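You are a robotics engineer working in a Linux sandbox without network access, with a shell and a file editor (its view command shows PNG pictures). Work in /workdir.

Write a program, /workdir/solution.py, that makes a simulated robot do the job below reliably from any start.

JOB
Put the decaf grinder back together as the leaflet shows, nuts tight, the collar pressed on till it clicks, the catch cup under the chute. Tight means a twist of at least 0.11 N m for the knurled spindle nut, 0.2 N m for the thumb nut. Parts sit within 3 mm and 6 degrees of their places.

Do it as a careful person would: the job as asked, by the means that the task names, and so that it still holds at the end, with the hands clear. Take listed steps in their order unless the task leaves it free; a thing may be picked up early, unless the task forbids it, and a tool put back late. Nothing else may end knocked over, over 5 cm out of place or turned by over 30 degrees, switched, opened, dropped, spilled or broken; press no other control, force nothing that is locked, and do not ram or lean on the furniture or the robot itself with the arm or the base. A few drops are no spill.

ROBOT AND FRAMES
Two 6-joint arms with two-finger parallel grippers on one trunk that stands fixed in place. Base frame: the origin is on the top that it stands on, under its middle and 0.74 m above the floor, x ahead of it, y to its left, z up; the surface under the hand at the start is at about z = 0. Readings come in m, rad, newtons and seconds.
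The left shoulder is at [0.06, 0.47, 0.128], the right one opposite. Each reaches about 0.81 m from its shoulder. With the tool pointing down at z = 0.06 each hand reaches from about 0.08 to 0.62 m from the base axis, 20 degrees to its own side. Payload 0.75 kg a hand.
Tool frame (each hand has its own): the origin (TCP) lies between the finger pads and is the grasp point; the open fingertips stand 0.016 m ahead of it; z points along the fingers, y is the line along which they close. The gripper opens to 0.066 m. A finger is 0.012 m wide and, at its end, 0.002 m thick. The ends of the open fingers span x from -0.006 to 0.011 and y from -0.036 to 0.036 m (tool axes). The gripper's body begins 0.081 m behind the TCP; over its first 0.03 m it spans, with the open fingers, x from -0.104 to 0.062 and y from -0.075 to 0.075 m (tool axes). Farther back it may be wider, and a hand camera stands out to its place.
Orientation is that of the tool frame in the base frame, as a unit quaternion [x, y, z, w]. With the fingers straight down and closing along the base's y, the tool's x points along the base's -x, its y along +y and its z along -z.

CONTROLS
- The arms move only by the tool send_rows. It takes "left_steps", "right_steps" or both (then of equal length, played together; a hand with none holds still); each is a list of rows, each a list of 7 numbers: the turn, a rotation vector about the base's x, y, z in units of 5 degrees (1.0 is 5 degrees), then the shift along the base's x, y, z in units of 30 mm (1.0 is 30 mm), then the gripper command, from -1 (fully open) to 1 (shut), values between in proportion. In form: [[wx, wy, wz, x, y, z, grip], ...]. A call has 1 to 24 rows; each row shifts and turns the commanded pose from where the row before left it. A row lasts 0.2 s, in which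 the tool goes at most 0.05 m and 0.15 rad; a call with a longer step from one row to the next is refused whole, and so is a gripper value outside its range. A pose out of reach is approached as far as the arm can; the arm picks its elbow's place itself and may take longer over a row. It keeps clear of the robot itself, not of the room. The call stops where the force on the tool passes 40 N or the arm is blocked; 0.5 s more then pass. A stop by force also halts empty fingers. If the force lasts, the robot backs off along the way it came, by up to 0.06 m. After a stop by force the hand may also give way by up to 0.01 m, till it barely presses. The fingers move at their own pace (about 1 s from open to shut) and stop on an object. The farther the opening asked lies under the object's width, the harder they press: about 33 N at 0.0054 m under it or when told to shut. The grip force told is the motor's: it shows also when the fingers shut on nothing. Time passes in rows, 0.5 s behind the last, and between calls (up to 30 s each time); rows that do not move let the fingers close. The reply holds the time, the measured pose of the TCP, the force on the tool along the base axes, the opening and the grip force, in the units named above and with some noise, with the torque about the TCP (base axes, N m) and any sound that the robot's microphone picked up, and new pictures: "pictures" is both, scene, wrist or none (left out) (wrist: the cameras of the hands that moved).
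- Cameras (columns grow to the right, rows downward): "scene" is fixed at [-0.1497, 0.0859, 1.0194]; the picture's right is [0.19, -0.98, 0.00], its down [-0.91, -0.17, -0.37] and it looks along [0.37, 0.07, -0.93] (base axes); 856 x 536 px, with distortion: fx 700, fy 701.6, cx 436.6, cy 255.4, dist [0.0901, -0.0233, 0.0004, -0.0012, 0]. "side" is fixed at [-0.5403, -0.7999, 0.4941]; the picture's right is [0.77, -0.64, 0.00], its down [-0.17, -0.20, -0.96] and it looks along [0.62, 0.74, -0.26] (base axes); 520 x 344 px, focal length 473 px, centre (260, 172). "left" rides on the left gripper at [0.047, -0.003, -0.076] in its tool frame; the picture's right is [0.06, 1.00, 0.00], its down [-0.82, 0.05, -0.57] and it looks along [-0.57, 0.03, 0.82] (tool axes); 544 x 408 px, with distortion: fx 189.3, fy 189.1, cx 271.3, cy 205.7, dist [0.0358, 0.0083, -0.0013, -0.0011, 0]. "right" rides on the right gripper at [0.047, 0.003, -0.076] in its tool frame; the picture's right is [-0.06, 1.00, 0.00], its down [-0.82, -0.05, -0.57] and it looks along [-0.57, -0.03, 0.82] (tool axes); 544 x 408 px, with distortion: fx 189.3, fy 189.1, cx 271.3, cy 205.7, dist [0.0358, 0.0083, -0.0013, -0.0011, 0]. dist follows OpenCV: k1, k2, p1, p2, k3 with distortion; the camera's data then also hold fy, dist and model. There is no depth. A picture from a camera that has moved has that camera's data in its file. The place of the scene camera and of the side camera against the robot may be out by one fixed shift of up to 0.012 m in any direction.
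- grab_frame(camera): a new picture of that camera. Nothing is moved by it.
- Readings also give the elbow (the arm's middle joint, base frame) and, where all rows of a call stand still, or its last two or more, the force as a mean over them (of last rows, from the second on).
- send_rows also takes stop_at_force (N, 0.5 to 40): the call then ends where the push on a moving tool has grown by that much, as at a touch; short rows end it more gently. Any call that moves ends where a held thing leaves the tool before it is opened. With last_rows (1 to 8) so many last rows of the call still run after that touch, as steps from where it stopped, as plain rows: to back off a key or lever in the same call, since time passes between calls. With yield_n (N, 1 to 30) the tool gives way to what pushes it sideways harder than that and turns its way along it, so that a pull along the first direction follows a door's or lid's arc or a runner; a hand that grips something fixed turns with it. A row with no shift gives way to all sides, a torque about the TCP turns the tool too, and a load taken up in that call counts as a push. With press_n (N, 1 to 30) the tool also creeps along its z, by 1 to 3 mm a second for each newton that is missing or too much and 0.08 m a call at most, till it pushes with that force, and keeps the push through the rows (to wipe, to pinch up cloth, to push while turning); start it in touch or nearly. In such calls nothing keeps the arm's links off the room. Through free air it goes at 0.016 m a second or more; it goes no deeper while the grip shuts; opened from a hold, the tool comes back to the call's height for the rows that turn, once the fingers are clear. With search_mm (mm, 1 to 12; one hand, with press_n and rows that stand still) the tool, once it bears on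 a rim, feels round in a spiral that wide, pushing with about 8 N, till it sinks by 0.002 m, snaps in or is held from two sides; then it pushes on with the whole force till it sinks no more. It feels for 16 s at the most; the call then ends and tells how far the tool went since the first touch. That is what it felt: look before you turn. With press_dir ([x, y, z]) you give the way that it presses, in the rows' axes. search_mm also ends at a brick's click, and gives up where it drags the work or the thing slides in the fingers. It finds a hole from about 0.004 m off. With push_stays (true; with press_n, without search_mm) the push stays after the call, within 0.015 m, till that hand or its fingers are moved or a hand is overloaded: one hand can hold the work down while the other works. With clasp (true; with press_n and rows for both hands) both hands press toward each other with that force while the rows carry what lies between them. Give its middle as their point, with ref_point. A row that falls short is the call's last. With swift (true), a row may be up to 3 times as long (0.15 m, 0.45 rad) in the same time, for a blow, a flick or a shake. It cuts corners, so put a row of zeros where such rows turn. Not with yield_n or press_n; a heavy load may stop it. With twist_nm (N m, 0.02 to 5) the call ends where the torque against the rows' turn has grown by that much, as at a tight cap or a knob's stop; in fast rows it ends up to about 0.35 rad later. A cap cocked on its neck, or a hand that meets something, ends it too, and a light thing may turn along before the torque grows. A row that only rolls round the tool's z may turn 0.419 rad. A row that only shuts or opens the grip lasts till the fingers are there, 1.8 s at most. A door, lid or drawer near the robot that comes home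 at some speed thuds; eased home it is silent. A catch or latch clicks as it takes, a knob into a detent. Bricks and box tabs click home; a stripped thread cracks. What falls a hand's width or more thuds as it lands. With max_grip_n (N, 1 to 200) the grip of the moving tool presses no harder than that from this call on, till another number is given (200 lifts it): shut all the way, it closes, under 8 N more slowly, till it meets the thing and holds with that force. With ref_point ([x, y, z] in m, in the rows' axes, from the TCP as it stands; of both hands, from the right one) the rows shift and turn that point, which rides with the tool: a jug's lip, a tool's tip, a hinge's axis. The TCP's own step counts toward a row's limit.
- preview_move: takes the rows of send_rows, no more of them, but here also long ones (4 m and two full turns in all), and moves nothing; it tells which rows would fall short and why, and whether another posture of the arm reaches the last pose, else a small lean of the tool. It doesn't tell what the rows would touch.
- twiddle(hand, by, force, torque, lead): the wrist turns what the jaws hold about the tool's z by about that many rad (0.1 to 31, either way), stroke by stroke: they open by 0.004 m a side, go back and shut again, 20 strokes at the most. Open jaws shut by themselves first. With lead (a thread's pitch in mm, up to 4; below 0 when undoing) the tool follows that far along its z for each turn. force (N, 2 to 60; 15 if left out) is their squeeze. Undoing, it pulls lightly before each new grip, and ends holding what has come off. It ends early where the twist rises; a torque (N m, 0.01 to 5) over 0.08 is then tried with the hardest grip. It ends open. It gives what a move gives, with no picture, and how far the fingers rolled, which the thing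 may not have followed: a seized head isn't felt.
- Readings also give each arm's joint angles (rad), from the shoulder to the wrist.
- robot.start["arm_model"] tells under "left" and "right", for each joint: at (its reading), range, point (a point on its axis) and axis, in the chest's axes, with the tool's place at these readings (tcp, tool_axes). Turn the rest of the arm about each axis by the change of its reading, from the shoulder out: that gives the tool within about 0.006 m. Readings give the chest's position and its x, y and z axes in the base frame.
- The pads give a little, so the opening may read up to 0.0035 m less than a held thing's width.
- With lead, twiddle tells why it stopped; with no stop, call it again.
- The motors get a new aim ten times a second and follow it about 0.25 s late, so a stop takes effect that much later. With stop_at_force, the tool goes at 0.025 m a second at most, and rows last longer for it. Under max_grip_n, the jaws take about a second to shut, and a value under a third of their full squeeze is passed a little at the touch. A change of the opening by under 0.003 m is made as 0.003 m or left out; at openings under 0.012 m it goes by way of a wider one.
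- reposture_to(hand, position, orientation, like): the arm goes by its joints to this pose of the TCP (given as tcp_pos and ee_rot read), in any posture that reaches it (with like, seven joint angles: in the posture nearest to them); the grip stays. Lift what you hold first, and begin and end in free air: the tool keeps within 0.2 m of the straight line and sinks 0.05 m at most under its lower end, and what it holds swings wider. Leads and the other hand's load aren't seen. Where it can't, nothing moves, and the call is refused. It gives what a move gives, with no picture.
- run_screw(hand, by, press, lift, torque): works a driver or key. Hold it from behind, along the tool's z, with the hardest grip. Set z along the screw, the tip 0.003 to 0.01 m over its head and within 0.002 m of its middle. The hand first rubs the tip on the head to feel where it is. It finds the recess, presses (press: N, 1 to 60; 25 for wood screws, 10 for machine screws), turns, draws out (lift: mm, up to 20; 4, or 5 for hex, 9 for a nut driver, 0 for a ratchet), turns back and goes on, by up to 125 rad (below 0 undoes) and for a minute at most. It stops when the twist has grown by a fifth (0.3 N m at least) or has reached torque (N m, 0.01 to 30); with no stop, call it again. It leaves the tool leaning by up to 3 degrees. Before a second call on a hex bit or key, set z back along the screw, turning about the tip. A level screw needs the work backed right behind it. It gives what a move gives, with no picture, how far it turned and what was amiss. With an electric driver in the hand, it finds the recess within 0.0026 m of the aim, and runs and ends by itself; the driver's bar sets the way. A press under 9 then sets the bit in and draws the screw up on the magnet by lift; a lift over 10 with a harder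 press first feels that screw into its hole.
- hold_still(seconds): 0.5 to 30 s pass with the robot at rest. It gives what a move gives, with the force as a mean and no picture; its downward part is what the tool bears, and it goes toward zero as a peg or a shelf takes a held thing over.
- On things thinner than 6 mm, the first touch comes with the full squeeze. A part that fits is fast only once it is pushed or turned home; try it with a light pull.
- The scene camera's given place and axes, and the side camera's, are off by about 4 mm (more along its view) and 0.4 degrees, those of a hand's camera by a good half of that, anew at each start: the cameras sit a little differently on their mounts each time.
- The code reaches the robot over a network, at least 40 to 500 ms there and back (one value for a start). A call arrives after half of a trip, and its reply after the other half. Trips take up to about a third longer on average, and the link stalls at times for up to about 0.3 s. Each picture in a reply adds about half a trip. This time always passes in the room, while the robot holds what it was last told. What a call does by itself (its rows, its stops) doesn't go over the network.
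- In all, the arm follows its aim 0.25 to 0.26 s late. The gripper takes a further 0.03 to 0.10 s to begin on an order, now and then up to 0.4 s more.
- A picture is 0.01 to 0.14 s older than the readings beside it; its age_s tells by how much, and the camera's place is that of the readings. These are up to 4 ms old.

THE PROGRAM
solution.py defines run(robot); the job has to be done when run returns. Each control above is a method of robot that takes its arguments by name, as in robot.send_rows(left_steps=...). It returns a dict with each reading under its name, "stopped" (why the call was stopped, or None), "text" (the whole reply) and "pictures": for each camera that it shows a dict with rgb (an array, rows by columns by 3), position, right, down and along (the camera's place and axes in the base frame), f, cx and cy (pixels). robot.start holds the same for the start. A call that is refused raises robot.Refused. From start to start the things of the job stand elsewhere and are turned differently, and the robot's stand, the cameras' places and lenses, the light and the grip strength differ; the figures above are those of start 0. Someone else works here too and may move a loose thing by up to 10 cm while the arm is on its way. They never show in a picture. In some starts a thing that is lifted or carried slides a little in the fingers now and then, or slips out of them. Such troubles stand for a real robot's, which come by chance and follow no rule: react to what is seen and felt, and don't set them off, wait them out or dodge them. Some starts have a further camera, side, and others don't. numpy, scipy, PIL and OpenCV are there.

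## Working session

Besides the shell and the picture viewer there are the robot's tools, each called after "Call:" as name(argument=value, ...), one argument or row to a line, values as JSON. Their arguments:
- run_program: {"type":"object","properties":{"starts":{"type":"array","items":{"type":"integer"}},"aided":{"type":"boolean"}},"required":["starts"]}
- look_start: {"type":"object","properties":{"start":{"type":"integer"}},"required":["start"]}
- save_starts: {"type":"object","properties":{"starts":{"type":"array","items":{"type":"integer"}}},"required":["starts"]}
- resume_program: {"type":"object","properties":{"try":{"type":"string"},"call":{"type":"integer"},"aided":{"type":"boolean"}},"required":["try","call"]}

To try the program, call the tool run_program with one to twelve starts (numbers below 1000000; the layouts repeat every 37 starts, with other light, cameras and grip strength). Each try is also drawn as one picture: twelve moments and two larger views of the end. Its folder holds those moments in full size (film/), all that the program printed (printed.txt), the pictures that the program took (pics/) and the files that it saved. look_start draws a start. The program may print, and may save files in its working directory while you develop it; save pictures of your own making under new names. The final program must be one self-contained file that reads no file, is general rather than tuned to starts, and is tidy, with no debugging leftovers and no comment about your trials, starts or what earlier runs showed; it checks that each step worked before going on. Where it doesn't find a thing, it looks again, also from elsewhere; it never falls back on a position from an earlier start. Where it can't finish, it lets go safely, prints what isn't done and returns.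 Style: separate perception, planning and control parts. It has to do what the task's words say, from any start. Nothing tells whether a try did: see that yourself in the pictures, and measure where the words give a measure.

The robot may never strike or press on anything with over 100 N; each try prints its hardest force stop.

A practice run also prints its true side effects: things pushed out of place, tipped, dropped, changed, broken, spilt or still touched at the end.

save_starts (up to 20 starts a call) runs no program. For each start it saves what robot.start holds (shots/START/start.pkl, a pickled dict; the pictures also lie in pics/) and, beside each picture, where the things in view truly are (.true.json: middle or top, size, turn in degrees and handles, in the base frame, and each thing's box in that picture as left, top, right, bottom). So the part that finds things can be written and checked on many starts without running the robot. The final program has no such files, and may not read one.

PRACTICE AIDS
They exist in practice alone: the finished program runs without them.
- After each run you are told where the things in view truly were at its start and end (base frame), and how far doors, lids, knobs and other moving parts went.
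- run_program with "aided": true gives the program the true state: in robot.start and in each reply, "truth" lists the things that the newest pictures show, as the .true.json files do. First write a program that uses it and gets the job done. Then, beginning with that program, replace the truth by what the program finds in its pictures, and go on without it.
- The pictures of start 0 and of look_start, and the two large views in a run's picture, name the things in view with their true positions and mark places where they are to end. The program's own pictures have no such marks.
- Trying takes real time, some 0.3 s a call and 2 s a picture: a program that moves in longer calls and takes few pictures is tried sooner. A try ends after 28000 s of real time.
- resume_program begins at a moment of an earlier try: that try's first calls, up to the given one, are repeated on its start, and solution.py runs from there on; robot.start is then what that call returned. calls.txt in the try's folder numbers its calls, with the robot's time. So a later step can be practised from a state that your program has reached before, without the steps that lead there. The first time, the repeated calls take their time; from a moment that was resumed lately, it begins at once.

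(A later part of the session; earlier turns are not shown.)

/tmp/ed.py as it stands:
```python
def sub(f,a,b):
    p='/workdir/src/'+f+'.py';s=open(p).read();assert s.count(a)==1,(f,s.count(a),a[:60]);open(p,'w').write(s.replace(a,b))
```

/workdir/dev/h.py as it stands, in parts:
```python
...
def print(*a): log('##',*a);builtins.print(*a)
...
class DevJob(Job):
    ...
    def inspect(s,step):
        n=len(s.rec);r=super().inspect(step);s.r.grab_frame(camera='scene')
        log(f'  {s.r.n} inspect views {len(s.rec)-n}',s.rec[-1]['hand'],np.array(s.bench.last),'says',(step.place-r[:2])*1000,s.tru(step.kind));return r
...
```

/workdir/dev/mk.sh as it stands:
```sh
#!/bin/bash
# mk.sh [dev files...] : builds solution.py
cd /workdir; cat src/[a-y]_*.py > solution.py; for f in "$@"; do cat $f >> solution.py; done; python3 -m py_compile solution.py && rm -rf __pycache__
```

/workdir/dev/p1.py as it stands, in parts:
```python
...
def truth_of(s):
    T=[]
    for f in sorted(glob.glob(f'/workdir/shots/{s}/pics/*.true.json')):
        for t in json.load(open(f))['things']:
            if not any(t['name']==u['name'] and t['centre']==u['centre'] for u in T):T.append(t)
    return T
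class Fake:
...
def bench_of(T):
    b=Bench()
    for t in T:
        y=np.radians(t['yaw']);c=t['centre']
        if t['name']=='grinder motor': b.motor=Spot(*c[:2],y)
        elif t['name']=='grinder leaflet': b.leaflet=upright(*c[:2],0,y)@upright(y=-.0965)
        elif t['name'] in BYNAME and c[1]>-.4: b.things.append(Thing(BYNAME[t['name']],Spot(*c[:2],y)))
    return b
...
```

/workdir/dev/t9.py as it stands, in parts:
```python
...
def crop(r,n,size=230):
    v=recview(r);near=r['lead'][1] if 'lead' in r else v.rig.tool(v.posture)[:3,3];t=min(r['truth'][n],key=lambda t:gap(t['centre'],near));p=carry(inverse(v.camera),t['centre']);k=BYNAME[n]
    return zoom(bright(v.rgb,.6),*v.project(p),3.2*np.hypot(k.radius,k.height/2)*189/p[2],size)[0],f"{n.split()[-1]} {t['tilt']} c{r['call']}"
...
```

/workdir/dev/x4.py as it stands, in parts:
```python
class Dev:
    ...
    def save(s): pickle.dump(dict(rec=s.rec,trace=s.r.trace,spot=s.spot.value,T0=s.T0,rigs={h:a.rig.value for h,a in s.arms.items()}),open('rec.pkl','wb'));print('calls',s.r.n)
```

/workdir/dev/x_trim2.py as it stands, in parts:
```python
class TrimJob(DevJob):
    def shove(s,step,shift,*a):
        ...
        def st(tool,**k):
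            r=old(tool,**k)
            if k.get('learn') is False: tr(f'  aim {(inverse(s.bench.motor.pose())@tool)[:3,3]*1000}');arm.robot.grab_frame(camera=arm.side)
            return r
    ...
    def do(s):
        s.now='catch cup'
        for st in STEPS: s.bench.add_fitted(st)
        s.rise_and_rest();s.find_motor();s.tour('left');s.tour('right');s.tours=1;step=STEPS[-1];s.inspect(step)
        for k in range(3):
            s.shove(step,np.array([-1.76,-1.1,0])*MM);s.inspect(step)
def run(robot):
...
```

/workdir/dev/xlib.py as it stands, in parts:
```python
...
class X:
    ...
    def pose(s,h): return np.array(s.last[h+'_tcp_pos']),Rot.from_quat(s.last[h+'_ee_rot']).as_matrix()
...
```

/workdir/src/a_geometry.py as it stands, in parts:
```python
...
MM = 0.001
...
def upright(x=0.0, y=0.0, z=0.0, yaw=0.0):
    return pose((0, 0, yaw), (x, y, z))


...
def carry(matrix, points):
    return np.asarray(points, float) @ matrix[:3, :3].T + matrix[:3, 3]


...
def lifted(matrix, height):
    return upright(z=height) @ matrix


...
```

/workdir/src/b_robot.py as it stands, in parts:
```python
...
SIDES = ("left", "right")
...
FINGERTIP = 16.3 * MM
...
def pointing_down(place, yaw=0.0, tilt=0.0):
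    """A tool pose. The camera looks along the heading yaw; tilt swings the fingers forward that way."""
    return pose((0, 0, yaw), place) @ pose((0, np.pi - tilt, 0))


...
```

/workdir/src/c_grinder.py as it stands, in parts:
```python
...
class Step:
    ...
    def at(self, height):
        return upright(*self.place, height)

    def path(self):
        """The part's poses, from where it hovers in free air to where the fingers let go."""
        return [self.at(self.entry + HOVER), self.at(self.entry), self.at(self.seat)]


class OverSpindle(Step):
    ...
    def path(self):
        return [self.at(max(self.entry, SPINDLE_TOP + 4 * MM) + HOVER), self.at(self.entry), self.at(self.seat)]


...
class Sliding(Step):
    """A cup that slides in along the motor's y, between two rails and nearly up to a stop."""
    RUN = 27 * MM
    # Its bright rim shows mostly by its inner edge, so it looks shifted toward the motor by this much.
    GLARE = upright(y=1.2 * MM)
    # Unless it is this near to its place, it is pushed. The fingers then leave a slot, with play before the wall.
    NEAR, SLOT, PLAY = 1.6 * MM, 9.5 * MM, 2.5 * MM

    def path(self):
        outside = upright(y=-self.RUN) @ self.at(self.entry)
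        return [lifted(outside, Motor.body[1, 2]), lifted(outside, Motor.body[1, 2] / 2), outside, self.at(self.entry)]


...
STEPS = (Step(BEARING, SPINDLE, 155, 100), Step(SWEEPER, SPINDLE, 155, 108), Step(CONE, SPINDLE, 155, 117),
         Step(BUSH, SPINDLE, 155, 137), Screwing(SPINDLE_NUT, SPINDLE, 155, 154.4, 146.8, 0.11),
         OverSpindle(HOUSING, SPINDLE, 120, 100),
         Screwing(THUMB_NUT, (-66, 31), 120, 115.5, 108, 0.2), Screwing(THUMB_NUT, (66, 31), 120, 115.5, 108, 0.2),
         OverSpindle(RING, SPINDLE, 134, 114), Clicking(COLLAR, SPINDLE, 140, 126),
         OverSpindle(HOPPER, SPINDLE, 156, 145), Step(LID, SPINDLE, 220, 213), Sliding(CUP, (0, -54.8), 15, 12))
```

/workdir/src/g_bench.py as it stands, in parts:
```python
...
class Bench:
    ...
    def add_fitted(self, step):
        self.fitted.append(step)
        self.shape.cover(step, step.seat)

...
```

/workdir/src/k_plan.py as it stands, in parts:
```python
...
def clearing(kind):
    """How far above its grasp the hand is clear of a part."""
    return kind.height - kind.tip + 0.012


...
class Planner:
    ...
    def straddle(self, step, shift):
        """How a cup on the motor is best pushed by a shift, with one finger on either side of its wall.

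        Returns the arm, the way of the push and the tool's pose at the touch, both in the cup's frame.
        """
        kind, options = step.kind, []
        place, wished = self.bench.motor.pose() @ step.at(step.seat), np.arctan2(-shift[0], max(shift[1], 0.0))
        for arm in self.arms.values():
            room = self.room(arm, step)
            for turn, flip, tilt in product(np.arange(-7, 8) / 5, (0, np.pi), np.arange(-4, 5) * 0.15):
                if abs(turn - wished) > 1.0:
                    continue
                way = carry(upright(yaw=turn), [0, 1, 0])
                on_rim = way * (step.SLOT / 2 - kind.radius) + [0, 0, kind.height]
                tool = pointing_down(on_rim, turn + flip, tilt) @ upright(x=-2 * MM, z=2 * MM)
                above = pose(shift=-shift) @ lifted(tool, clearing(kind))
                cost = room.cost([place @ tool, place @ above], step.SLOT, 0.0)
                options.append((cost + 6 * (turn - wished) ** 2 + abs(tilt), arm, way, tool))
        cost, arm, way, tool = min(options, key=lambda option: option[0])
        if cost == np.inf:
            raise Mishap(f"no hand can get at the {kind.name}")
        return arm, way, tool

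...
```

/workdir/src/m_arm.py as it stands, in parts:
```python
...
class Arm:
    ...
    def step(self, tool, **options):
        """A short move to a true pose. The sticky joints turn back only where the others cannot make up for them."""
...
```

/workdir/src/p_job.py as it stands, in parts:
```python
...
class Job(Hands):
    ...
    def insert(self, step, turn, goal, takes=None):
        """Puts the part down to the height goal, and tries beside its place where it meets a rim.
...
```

```bash
cd /workdir && cat > dev/m3.py <<'E'
from p1 import *
from multiprocessing import Pool
def straddle(P,step,shift,slot,new):
    kind,options=step.kind,[]
    place,wished=P.bench.motor.pose()@step.at(step.seat),np.arctan2(-shift[0],max(shift[1],0.))
    for arm in P.arms.values():
        room=P.room(arm,step)
        for turn,flip,tilt in product(np.arange(-7,8)/5,(0,np.pi),np.arange(-3 if new else -4,5)*.15):
            if abs(turn-wished)>1.:continue
            way=carry(upright(yaw=turn),[0,1,0])
            on=way*(slot/2-kind.radius)+[0,0,kind.height-(9*MM if new else 0)]
            tool=pointing_down(on,turn+flip,tilt)@upright(x=-2*MM,z=(-7 if new else 2)*MM)
            above=pose(shift=-shift)@lifted(tool,clearing(kind))
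            cost=room.cost([place@tool,place@above],slot,0.)
            options.append((cost+6*(turn-wished)**2+abs(tilt),turn-wished,tilt))
    return min(options)
def one(s):
    b=bench_of(truth_of(s));b.things=[]
    for st in STEPS:b.add_fitted(st)
    P=Planner(b,{h:Fake(h) for h in SIDES});out=[]
    for sh in ((2,0),(-2,0),(0,4)):
        out.append(' '.join('%4.1f/%4.1f/%5.2f'%straddle(P,STEPS[-1],np.array([*sh,0])*MM,slot*MM,new) for slot,new in((9.5,0),(11.5,1))))
    return f'{s:2d} '+' | '.join(out)
if __name__=='__main__':
    with Pool(4) as p: print('\n'.join(p.map(one,range(37))))
E
cd dev; nproc; time OMP_NUM_THREADS=1 python3 m3.py
```

```text
2
 0  2.7/ 0.4/-0.45  2.3/ 0.2/ 0.60 |  2.8/-0.4/-0.45  2.3/-0.2/ 0.60 |  2.4/-0.4/-0.60  2.8/-0.4/ 0.60
 1  2.7/ 0.4/-0.45  2.3/ 0.2/ 0.60 |  2.8/-0.4/-0.45  2.2/-0.2/ 0.60 |  2.4/-0.4/-0.60  2.7/ 0.4/ 0.60
 2  2.7/ 0.4/-0.45  2.3/ 0.2/ 0.60 |  2.8/-0.4/-0.45  2.3/-0.2/ 0.60 |  2.4/-0.4/-0.60  2.8/-0.4/ 0.60
 3  2.7/ 0.4/-0.45  2.3/ 0.2/ 0.60 |  2.8/-0.4/-0.45  2.2/-0.2/ 0.60 |  2.4/-0.4/-0.60  2.8/-0.4/ 0.60
 4  2.7/ 0.4/-0.45  2.3/ 0.2/ 0.60 |  2.8/-0.4/-0.45  2.2/-0.2/ 0.60 |  2.5/-0.4/-0.60  2.7/ 0.4/ 0.60
 5  2.7/ 0.4/-0.45  2.3/ 0.2/ 0.60 |  2.8/-0.4/-0.45  2.2/-0.2/ 0.60 |  2.4/-0.4/-0.60  2.8/-0.4/ 0.60
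 6  2.7/ 0.4/-0.45  2.3/ 0.2/ 0.60 |  2.8/-0.4/-0.45  2.2/-0.2/ 0.60 |  2.4/-0.4/-0.60  2.8/ 0.4/ 0.60
 7  8.8/ 0.8/ 0.30  8.9/ 1.0/ 0.45 |  inf/-1.0/-0.60  inf/-1.0/-0.45 |  3.3/-0.4/ 0.60  3.2/-0.2/ 0.60
 8  2.7/ 0.4/-0.45  2.3/ 0.2/ 0.60 |  2.8/-0.4/-0.45  2.2/-0.2/ 0.60 |  2.4/-0.4/-0.60  2.8/ 0.4/ 0.60
 9  2.8/ 0.4/-0.45  2.0/ 0.2/ 0.60 |  2.4/-0.4/ 0.60  1.9/-0.2/ 0.60 |  2.6/ 0.4/-0.60  2.7/ 0.4/ 0.60
10  4.2/ 0.6/ 0.60  4.2/ 0.6/ 0.60 |  inf/-1.0/-0.60  8.4/-0.4/ 0.45 |  2.6/-0.4/-0.60  2.8/-0.4/ 0.60
11  2.7/ 0.4/-0.45  2.3/ 0.2/ 0.60 |  2.6/-0.4/-0.45  2.2/-0.2/-0.45 |  2.3/ 0.4/-0.60  2.7/ 0.4/-0.45
12  2.5/ 0.4/-0.45  2.1/ 0.2/-0.45 |  2.3/-0.4/-0.45  2.0/-0.2/-0.45 |  2.5/-0.4/-0.60  2.8/-0.4/ 0.60
13  2.7/ 0.4/-0.45  2.3/ 0.2/ 0.60 |  2.8/-0.4/-0.45  2.2/-0.2/ 0.60 |  2.2/-0.4/ 0.60  2.3/-0.4/ 0.60
14  2.7/ 0.4/-0.45  2.3/ 0.2/ 0.60 |  2.8/-0.4/-0.45  2.2/-0.2/ 0.60 |  2.4/-0.4/-0.60  2.8/-0.4/ 0.60
15  5.1/ 0.6/-0.60  5.0/ 0.6/ 0.60 |  inf/-1.0/-0.60  inf/-1.0/-0.45 |  2.6/-0.4/-0.60  2.7/-0.4/ 0.60
16  4.5/ 0.6/ 0.45  4.2/ 0.2/ 0.60 |  3.6/-0.4/-0.45  5.3/-0.8/-0.30 |  2.7/ 0.4/ 0.60  2.8/ 0.4/ 0.60
17  3.2/ 0.4/ 0.60  3.1/ 0.4/ 0.60 |  4.6/-0.4/-0.45  4.2/-0.2/ 0.60 |  2.6/-0.4/-0.60  2.8/-0.4/ 0.60
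18  2.7/ 0.4/-0.45  2.3/ 0.2/ 0.60 |  2.8/-0.4/-0.45  2.2/-0.2/ 0.60 |  2.3/-0.4/ 0.60  2.4/-0.4/ 0.60
19  2.7/ 0.4/-0.45  2.3/ 0.2/ 0.60 |  2.8/-0.4/-0.45  2.3/-0.2/ 0.60 |  2.4/-0.4/-0.60  2.8/-0.4/ 0.60
20  2.7/ 0.4/-0.45  2.3/ 0.2/ 0.60 |  2.8/-0.4/-0.45  2.2/-0.2/ 0.60 |  2.4/-0.4/-0.60  2.7/ 0.4/ 0.60
21  2.7/ 0.4/-0.45  2.3/ 0.2/ 0.60 |  2.8/-0.4/-0.45  2.2/-0.2/ 0.60 |  2.4/-0.4/-0.60  2.8/-0.4/ 0.60
22  2.8/ 0.4/-0.45  2.0/ 0.2/ 0.60 |  2.4/-0.4/ 0.60  1.9/-0.2/ 0.60 |  2.6/ 0.4/-0.60  2.7/ 0.4/ 0.60
23  2.7/ 0.4/-0.45  2.3/ 0.2/ 0.60 |  2.8/-0.4/-0.45  2.2/-0.2/ 0.60 |  2.4/-0.4/-0.60  2.8/ 0.4/ 0.60
24  2.7/ 0.4/-0.45  2.2/ 0.2/ 0.60 |  2.8/-0.4/-0.45  2.2/-0.2/ 0.60 |  2.5/-0.4/-0.60  2.7/ 0.4/ 0.60
25  2.7/ 0.4/-0.45  2.3/ 0.2/ 0.60 |  2.8/-0.4/-0.45  2.3/-0.2/ 0.60 |  2.4/-0.4/-0.60  2.8/-0.4/ 0.60
26  2.7/ 0.4/-0.45  2.3/ 0.2/ 0.60 |  2.8/-0.4/-0.45  2.3/-0.2/ 0.60 |  2.4/-0.4/-0.60  2.8/-0.4/ 0.60
27  4.0/ 0.6/ 0.60  4.0/ 0.6/ 0.60 |  inf/-1.0/-0.60  inf/-1.0/-0.45 |  2.5/-0.4/-0.60  2.8/-0.4/ 0.60
28  2.7/ 0.4/-0.45  2.3/ 0.2/ 0.60 |  2.8/-0.4/-0.45  2.2/-0.2/ 0.60 |  2.4/-0.4/-0.60  2.3/-0.4/ 0.60
29  2.7/ 0.4/-0.45  2.3/ 0.2/ 0.60 |  2.8/-0.4/-0.45  2.2/-0.2/ 0.60 |  2.4/-0.4/-0.60  2.7/ 0.4/ 0.60
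30  5.9/ 0.8/-0.30  3.2/ 0.2/ 0.60 |  2.9/-0.4/-0.60  2.6/-0.4/ 0.60 |  2.5/ 0.4/-0.60  2.7/ 0.4/ 0.60
31  4.8/ 0.4/-0.60  2.6/ 0.2/ 0.60 |  2.8/-0.4/ 0.60  2.4/-0.4/ 0.60 |  2.6/ 0.4/-0.60  2.8/ 0.4/ 0.60
32  2.8/ 0.4/-0.45  2.3/ 0.2/ 0.60 |  2.7/-0.4/-0.45  2.3/-0.2/ 0.60 |  2.4/ 0.4/-0.60  2.8/ 0.4/ 0.60
33  2.4/ 0.4/-0.45  2.1/ 0.2/-0.45 |  2.6/-0.4/-0.45  2.1/-0.2/ 0.60 |  2.6/ 0.4/-0.60  2.8/ 0.4/ 0.60
34  2.7/ 0.4/-0.45  2.3/ 0.2/ 0.60 |  2.8/-0.4/-0.45  2.2/-0.2/ 0.60 |  2.4/-0.4/-0.60  2.6/-0.4/ 0.60
35  2.7/ 0.4/-0.45  2.3/ 0.2/ 0.60 |  2.8/-0.4/-0.45  2.2/-0.2/ 0.60 |  2.2/-0.4/ 0.60  2.3/-0.4/ 0.60
36  9.1/ 1.0/ 0.60  9.1/ 1.0/ 0.60 |  inf/-1.0/-0.60  inf/-1.0/-0.45 |  2.8/-0.4/-0.60  2.9/-0.4/ 0.60
real	0m26.155s
user	0m39.532s
sys	0m10.088s
```

```bash
cd /workdir && python3 - <<'E'
import sys;sys.path.insert(0,'/tmp')
from ed import sub
sub('k_plan','''        Returns the arm, the way of the push and the tool's pose at the touch, both in the cup's frame.
''','''        The wall is curved, so the part of the fingers that dips under the rim is centred on the point of touch.
        Returns the arm, the way of the push and the tool's pose at the touch, both in the cup's frame.
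''')
sub('k_plan','np.arange(-4, 5) * 0.15','np.arange(-3, 5) * 0.15')
sub('k_plan','''                on_rim = way * (step.SLOT / 2 - kind.radius) + [0, 0, kind.height]
                tool = pointing_down(on_rim, turn + flip, tilt) @ upright(x=-2 * MM, z=2 * MM)
''','''                on_wall = way * (step.SLOT / 2 - kind.radius) + [0, 0, kind.height - step.DIP / 2]
                tool = pointing_down(on_wall, turn + flip, tilt) @ upright(x=-2 * MM, z=step.DIP / 2 - FINGERTIP)
''')
sub('c_grinder','''    # Unless it is this near to its place, it is pushed. The fingers then leave a slot, with play before the wall.
    NEAR, SLOT, PLAY = 1.6 * MM, 9.5 * MM, 2.5 * MM
''','''    # Unless it is this near to its place, it is pushed.
    NEAR = 1.6 * MM
    # The fingers then leave a slot for its wall, dip under its rim, and begin with some play before the wall.
    SLOT, DIP, PLAY = 11.5 * MM, 18 * MM, 2.5 * MM
''')
s=open('dev/x_trim2.py').read()
s=s.replace("""s.inspect(step)
        for k in range(3):
            s.shove(step,np.array([-1.76,-1.1,0])*MM);s.inspect(step)""","""sh=s.inspect(step)
        for goal in (-2,0,2,0):
            sh[0]+=goal*MM;s.shove(step,sh);sh=s.inspect(step)""")
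s=s.replace(";arm.robot.grab_frame(camera=arm.side)","")
open('dev/x_trim3.py','w').write(s)
E
tail -12 dev/x_trim3.py | head -5; dev/mk.sh dev/h.py dev/x_trim3.py && echo ok
```

```text
        for st in STEPS: s.bench.add_fitted(st)
        s.rise_and_rest();s.find_motor();s.tour('left');s.tour('right');s.tours=1;step=STEPS[-1];sh=s.inspect(step)
        for goal in (-2,0,2,0):
            sh[0]+=goal*MM;s.shove(step,sh);sh=s.inspect(step)
def run(robot):
ok
```

Call:
resume_program(
  try="063_start724787",
  call=1088,
  aided=true,
)

```text
start 724787: the program ran to its end; ended at 1801 s after 161 calls; force stops 0; side effects: none; picture: runs/066_start724787/film.png
truly, at the start (base frame, m): grinder motor middle [0.391, 0.152, 0.078], turned -5.0 degrees; brass bearing middle [0.339, 0.323, 0.004], turned -168.0 degrees; sweeper middle [0.238, 0.156, 0.005], turned -153.0 degrees; cone burr middle [0.238, 0.278, 0.01], turned -120.0 degrees; red bush middle [0.176, 0.308, 0.005], turned -12.0 degrees; burr housing middle [0.45, 0.387, 0.017], turned -67.0 degrees; ring burr middle [0.147, 0.106, 0.014], turned -42.0 degrees; bean hopper middle [0.386, -0.009, 0.038], turned 165.0 degrees; knobbed lid middle [0.478, -0.076, 0.014], turned -171.0 degrees; catch cup middle [0.284, -0.249, 0.029], turned 135.0 degrees; knurled spindle nut middle [0.355, 0.421, 0.006], turned -13.0 degrees; thumb nut middle [0.295, -0.179, 0.007], turned -141.0 degrees; thumb nut middle [0.14, -0.047, 0.007], turned 15.0 degrees; grind collar middle [0.41, -0.221, 0.015], turned 86.0 degrees; grinder leaflet middle [0.629, 0.317, 0.133], turned -91.0 degrees; tap handle middle [0.335, -0.43, 0.07], turned 90.0 degrees
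truly, at the end (base frame, m): grinder motor middle [0.392, 0.151, 0.078], turned -6.0 degrees; burr housing middle [0.395, 0.182, 0.117], turned 175.0 degrees; bean hopper middle [0.395, 0.182, 0.183], turned -172.0 degrees; knobbed lid middle [0.395, 0.183, 0.227], turned -103.0 degrees; catch cup middle [0.387, 0.094, 0.041], turned -24.0 degrees; thumb nut middle [0.461, 0.176, 0.115], turned -41.0 degrees; thumb nut middle [0.329, 0.189, 0.115], turned 65.0 degrees; grind collar middle [0.395, 0.182, 0.141], turned 170.0 degrees; tap handle middle [0.275, -0.43, 0.07], turned 90.0 degrees; tap handle middle [0.335, -0.43, 0.07], turned 90.0 degrees; tap handle middle [0.395, -0.43, 0.07], turned 90.0 degrees; tap lever middle [0.275, -0.49, 0.037], turned -90.0 degrees; tap lever middle [0.335, -0.49, 0.037], turned -90.0 degrees; drying rack middle [0.335, -0.46, 0.019], turned -90.0 degrees; tap lever middle [0.395, -0.49, 0.037], turned -90.0 degrees; grinder leaflet middle [0.629, 0.317, 0.133], turned -91.0 degrees
[0.012, 0. tool [-22.41 -57.19  67.98] [ -9.5 -12.2  -0.5]
  aim [-21.44 -56.48  68.15] TRUE [0.385, 0.098] local [ -1.4 -53.4] z [0.012, 0. tool [-21.95 -56.62  67.19] [-10.8 -14.7  -0.8]
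  aim [-20.35 -56.3   68.15] TRUE [0.386, 0.098] local [ -0.4 -53.3] z [0.012, 0. tool [-20.8  -56.29  67.8 ] [2.2 4.  2.7]
  aim [-22.81 -56.72  68.15] TRUE [0.388, 0.095] local [  1.9 -56.1] z [0.012, 0. tool [-22.58 -57.58  66.61] [0.3 0.5 1.5]
shove left z [ 0.55  0.11 -0.83] y [-0.2   0.98  0.  ] way [-0.2   0.98  0.  ] shift [1.74 4.03 0.  ] ()
  sunk 1.8 aim [  2.86 -80.76  90.15] TRUE [0.386, 0.093] local [  0.1 -58.3] z [0.012, 0. tool [  2.83 -80.75  87.58] [ 1.3 -3.8  3.3]
  sunk 1.0 aim [  2.86 -80.76  68.15] TRUE [0.386, 0.093] local [  0.1 -58.3] z [0.012, 0. tool [  2.43 -79.88  68.54] [ 2.3 -1.4  3.2]
  aim [  2.56 -79.29  68.15] TRUE [0.385, 0.093] local [ -0.9 -58.4] z [0.012, 0. tool [  2.87 -79.13  67.08] [-0.3 -0.1  2.4]
  aim [  2.27 -77.82  68.15] TRUE [0.385, 0.093] local [ -0.9 -58.4] z [0.012, 0. tool [  2.86 -78.11  66.36] [ 1.  -0.7  1.5]
  aim [  1.97 -76.35  68.15] TRUE [0.385, 0.093] local [ -0.9 -58.4] z [0.012, 0. tool [  2.8  -77.61  68.09] [  4.4 -11.7  -1.4]
  aim [  1.65 -74.78  68.15] TRUE [0.385, 0.096] local [ -1.2 -55.4] z [0.012, 0. tool [  1.94 -75.26  68.11] [  6.  -13.1  -2.1]
  aim [  1.65 -74.78  68.15] TRUE [0.385, 0.096] local [ -1.2 -55.4] z [0.012, 0. tool [  1.8  -74.86  67.9 ] [  5.5 -11.5  -1.1]
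  aim [  2.14 -77.23  68.15] TRUE [0.385, 0.096] local [ -1.2 -55.4] z [0.012, 0. tool [  1.74 -76.17  68.22] [ 3.  -4.6 -3.8]
shove right z [-0.2   0.53 -0.83] y [-0.93 -0.36  0.  ] way [0.93 0.36 0.  ] shift [0.84 1.05 0.  ] ()
  sunk 1.2 aim [-21.97 -61.63  90.15] TRUE [0.385, 0.096] local [ -1.2 -55.4] z [0.012, 0. tool [-21.37 -60.99  91.04] [-8.2 -9.4 -0.9]
  sunk 1.1 aim [-21.97 -61.63  68.15] TRUE [0.385, 0.095] local [ -1.1 -56.4] z [0.012, 0. tool [-21.02 -62.07  67.81] [-0.7 -1.5  1.8]
  aim [-20.57 -61.09  68.15] TRUE [0.385, 0.095] local [ -1.1 -56.4] z [0.012, 0. tool [-20.45 -61.61  66.7 ] [ -9.4 -12.    1.3]
  aim [-19.17 -60.54  68.15] TRUE [0.385, 0.095] local [ -1.1 -56.4] z [0.012, 0. tool [-19.65 -60.4   66.71] [-10.8 -13.7  -0.3]
  aim [-18.55 -60.3   68.15] TRUE [0.387, 0.095] local [  0.9 -56.2] z [0.012, 0. tool [-18.35 -60.26  67.02] [-11.4 -15.3  -1.5]
  aim [-20.88 -61.21  68.15] TRUE [0.387, 0.094] local [  1.  -57.2] z [0.012, 0. tool [-21.11 -60.43  65.94] [ -6.5 -10.    0.8]
calls 160 real 329s
```

```bash
cd /workdir && cp /tmp/final_063.py solution.py; cat runs/066_start724787/log.txt | cut -c1-220
```

```text
  59 inspect views 1 left [0.74 0.8 ] says [  1.24 -53.96] TRUE [0.387, 0.098] local [  0.6 -53.2] z [0.012, 0.07] tilt 0 yaw -15.0 (age 0)
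## shove right z [ 0.2   0.53 -0.83] y [-0.93  0.36  0.  ] way [-0.93  0.36  0.  ] shift [-3.24 -0.84  0.  ] ()
##   sunk 1.1 aim [ 20.31 -60.9   90.15] TRUE [0.387, 0.098] local [  0.6 -53.2] z [0.012, 0. tool [ 20.29 -61.12  91.79] [-2.3 -5.6  1.9]
##   sunk 0.8 aim [ 20.31 -60.9   68.15] TRUE [0.387, 0.098] local [  0.6 -53.2] z [0.012, 0. tool [ 20.3  -61.69  69.32] [-6.  -9.4  0.3]
##   aim [ 18.91 -60.36  68.15] TRUE [0.387, 0.098] local [  0.6 -53.2] z [0.012, 0. tool [ 19.52 -59.65  69.42] [0.7 0.3 3.3]
##   aim [ 17.52 -59.81  68.15] TRUE [0.387, 0.098] local [  0.6 -53.2] z [0.012, 0. tool [ 17.63 -59.84  67.02] [-3.7 -6.3  0.9]
##   aim [ 16.12 -59.27  68.15] TRUE [0.386, 0.098] local [ -0.4 -53.3] z [0.012, 0. tool [ 17.08 -59.09  67.83] [ -7.5 -12.7  -1.5]
##   aim [ 15.45 -59.01  68.15] TRUE [0.386, 0.098] local [ -0.4 -53.3] z [0.012, 0. tool [ 16.77 -58.92  67.83] [-5.1 -8.2 -0.5]
##   aim [ 15.45 -59.01  68.15] TRUE [0.386, 0.098] local [ -0.4 -53.3] z [0.012, 0. tool [ 16.76 -58.82  67.84] [-3.7 -8.2  0.3]
##   aim [ 17.78 -59.92  68.15] TRUE [0.386, 0.098] local [ -0.4 -53.3] z [0.012, 0. tool [ 17.15 -58.68  68.93] [-3.5 -4.9 -0.3]
  85 inspect views 1 left [0.78 0.8 ] says [ -0.27 -53.86] TRUE [0.386, 0.098] local [ -0.4 -53.3] z [0.012, 0.07] tilt 0 yaw -14.0 (age 0)
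## shove right z [-0.1   0.56 -0.83] y [-0.99 -0.17  0.  ] way [0.99 0.17 0.  ] shift [ 0.27 -0.94  0.  ] ()
##   sunk 0.9 aim [-22.92 -56.74  90.15] TRUE [0.386, 0.098] local [ -0.4 -53.3] z [0.012, 0. tool [-22.25 -56.13  89.42] [0.7 0.3 2. ]
##   sunk 0.7 aim [-22.92 -56.74  68.15] TRUE [0.385, 0.098] local [ -1.4 -53.4] z [0.012, 0. tool [-22.41 -57.19  67.98] [ -9.5 -12.2  -0.5]
##   aim [-21.44 -56.48  68.15] TRUE [0.385, 0.098] local [ -1.4 -53.4] z [0.012, 0. tool [-21.95 -56.62  67.19] [-10.8 -14.7  -0.8]
##   aim [-20.35 -56.3   68.15] TRUE [0.386, 0.098] local [ -0.4 -53.3] z [0.012, 0. tool [-20.8  -56.29  67.8 ] [2.2 4.  2.7]
##   aim [-22.81 -56.72  68.15] TRUE [0.388, 0.095] local [  1.9 -56.1] z [0.012, 0. tool [-22.58 -57.58  66.61] [0.3 0.5 1.5]
  108 inspect views 1 left [0.76 0.84] says [  0.26 -58.83] TRUE [0.386, 0.093] local [  0.1 -58.3] z [0.012, 0.07] tilt 0 yaw -20.0 (age 0)
## shove left z [ 0.55  0.11 -0.83] y [-0.2   0.98  0.  ] way [-0.2   0.98  0.  ] shift [1.74 4.03 0.  ] ()
##   sunk 1.8 aim [  2.86 -80.76  90.15] TRUE [0.386, 0.093] local [  0.1 -58.3] z [0.012, 0. tool [  2.83 -80.75  87.58] [ 1.3 -3.8  3.3]
##   sunk 1.0 aim [  2.86 -80.76  68.15] TRUE [0.386, 0.093] local [  0.1 -58.3] z [0.012, 0. tool [  2.43 -79.88  68.54] [ 2.3 -1.4  3.2]
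##   aim [  2.56 -79.29  68.15] TRUE [0.385, 0.093] local [ -0.9 -58.4] z [0.012, 0. tool [  2.87 -79.13  67.08] [-0.3 -0.1  2.4]
##   aim [  2.27 -77.82  68.15] TRUE [0.385, 0.093] local [ -0.9 -58.4] z [0.012, 0. tool [  2.86 -78.11  66.36] [ 1.  -0.7  1.5]
##   aim [  1.97 -76.35  68.15] TRUE [0.385, 0.093] local [ -0.9 -58.4] z [0.012, 0. tool [  2.8  -77.61  68.09] [  4.4 -11.7  -1.4]
##   aim [  1.65 -74.78  68.15] TRUE [0.385, 0.096] local [ -1.2 -55.4] z [0.012, 0. tool [  1.94 -75.26  68.11] [  6.  -13.1  -2.1]
##   aim [  1.65 -74.78  68.15] TRUE [0.385, 0.096] local [ -1.2 -55.4] z [0.012, 0. tool [  1.8  -74.86  67.9 ] [  5.5 -11.5  -1.1]
##   aim [  2.14 -77.23  68.15] TRUE [0.385, 0.096] local [ -1.2 -55.4] z [0.012, 0. tool [  1.74 -76.17  68.22] [ 3.  -4.6 -3.8]
  135 inspect views 1 left [0.73 0.82] says [ -0.84 -55.85] TRUE [0.385, 0.096] local [ -1.2 -55.4] z [0.012, 0.07] tilt 0 yaw -19.0 (age 0)
## shove right z [-0.2   0.53 -0.83] y [-0.93 -0.36  0.  ] way [0.93 0.36 0.  ] shift [0.84 1.05 0.  ] ()
##   sunk 1.2 aim [-21.97 -61.63  90.15] TRUE [0.385, 0.096] local [ -1.2 -55.4] z [0.012, 0. tool [-21.37 -60.99  91.04] [-8.2 -9.4 -0.9]
##   sunk 1.1 aim [-21.97 -61.63  68.15] TRUE [0.385, 0.095] local [ -1.1 -56.4] z [0.012, 0. tool [-21.02 -62.07  67.81] [-0.7 -1.5  1.8]
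##   aim [-20.57 -61.09  68.15] TRUE [0.385, 0.095] local [ -1.1 -56.4] z [0.012, 0. tool [-20.45 -61.61  66.7 ] [ -9.4 -12.    1.3]
##   aim [-19.17 -60.54  68.15] TRUE [0.385, 0.095] local [ -1.1 -56.4] z [0.012, 0. tool [-19.65 -60.4   66.71] [-10.8 -13.7  -0.3]
##   aim [-18.55 -60.3   68.15] TRUE [0.387, 0.095] local [  0.9 -56.2] z [0.012, 0. tool [-18.35 -60.26  67.02] [-11.4 -15.3  -1.5]
##   aim [-20.88 -61.21  68.15] TRUE [0.387, 0.094] local [  1.  -57.2] z [0.012, 0. tool [-21.11 -60.43  65.94] [ -6.5 -10.    0.8]
  159 inspect views 1 left [0.72 0.82] says [  1.44 -57.59] TRUE [0.387, 0.094] local [  1.  -57.2] z [0.012, 0.07] tilt 0 yaw -24.0 (age 0)
## calls 160 real 329s
```

```bash
cd /workdir && ls runs/065_start724787/pics | grep png | sort -n | tail -42 | tr '\n' ' '; ls runs/064_start724787/pics | grep -c side; python3 - <<'E'
from PIL import Image
import glob,os,numpy as np
d='/workdir/runs/065_start724787/pics/'
fs=sorted(glob.glob(d+'*right.png'),key=lambda f:int(os.path.basename(f).split('_')[0]))
fs=fs[-17:][:6];print(fs)
W=Image.new('RGB',(660*3,600*2))
for i,f in enumerate(fs):
    a=np.array(Image.open(f).convert('RGB').crop((180,70,400,270)).resize((660,600),Image.BICUBIC))/255.
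    W.paste(Image.fromarray((a**.55*255).astype('uint8')),(660*(i%3),600*(i//3)))
W.save('/tmp/m724b.png')
E
```

```text
1215_scene.png 1219_scene.png 1221_scene.png 1222_right.png 1224_scene.png 1225_right.png 1227_scene.png 1228_right.png 1230_scene.png 1231_right.png 1233_scene.png 1234_right.png 1238_left.png 1239_scene.png 1242_right.png 1246_scene.png 1250_scene.png 1252_scene.png 1253_right.png 1255_scene.png 1256_right.png 1258_scene.png 1259_right.png 1261_scene.png 1262_right.png 1264_scene.png 1265_right.png 1269_left.png 1270_scene.png 1273_right.png 1277_scene.png 1281_scene.png 1283_scene.png 1284_right.png 1286_scene.png 1287_right.png 1289_scene.png 1290_right.png 1292_scene.png 1293_right.png 1297_left.png 1298_scene.png 0
['/workdir/runs/065_start724787/pics/1212_right.png', '/workdir/runs/065_start724787/pics/1222_right.png', '/workdir/runs/065_start724787/pics/1225_right.png', '/workdir/runs/065_start724787/pics/1228_right.png', '/workdir/runs/065_start724787/pics/1231_right.png', '/workdir/runs/065_start724787/pics/1234_right.png']
```

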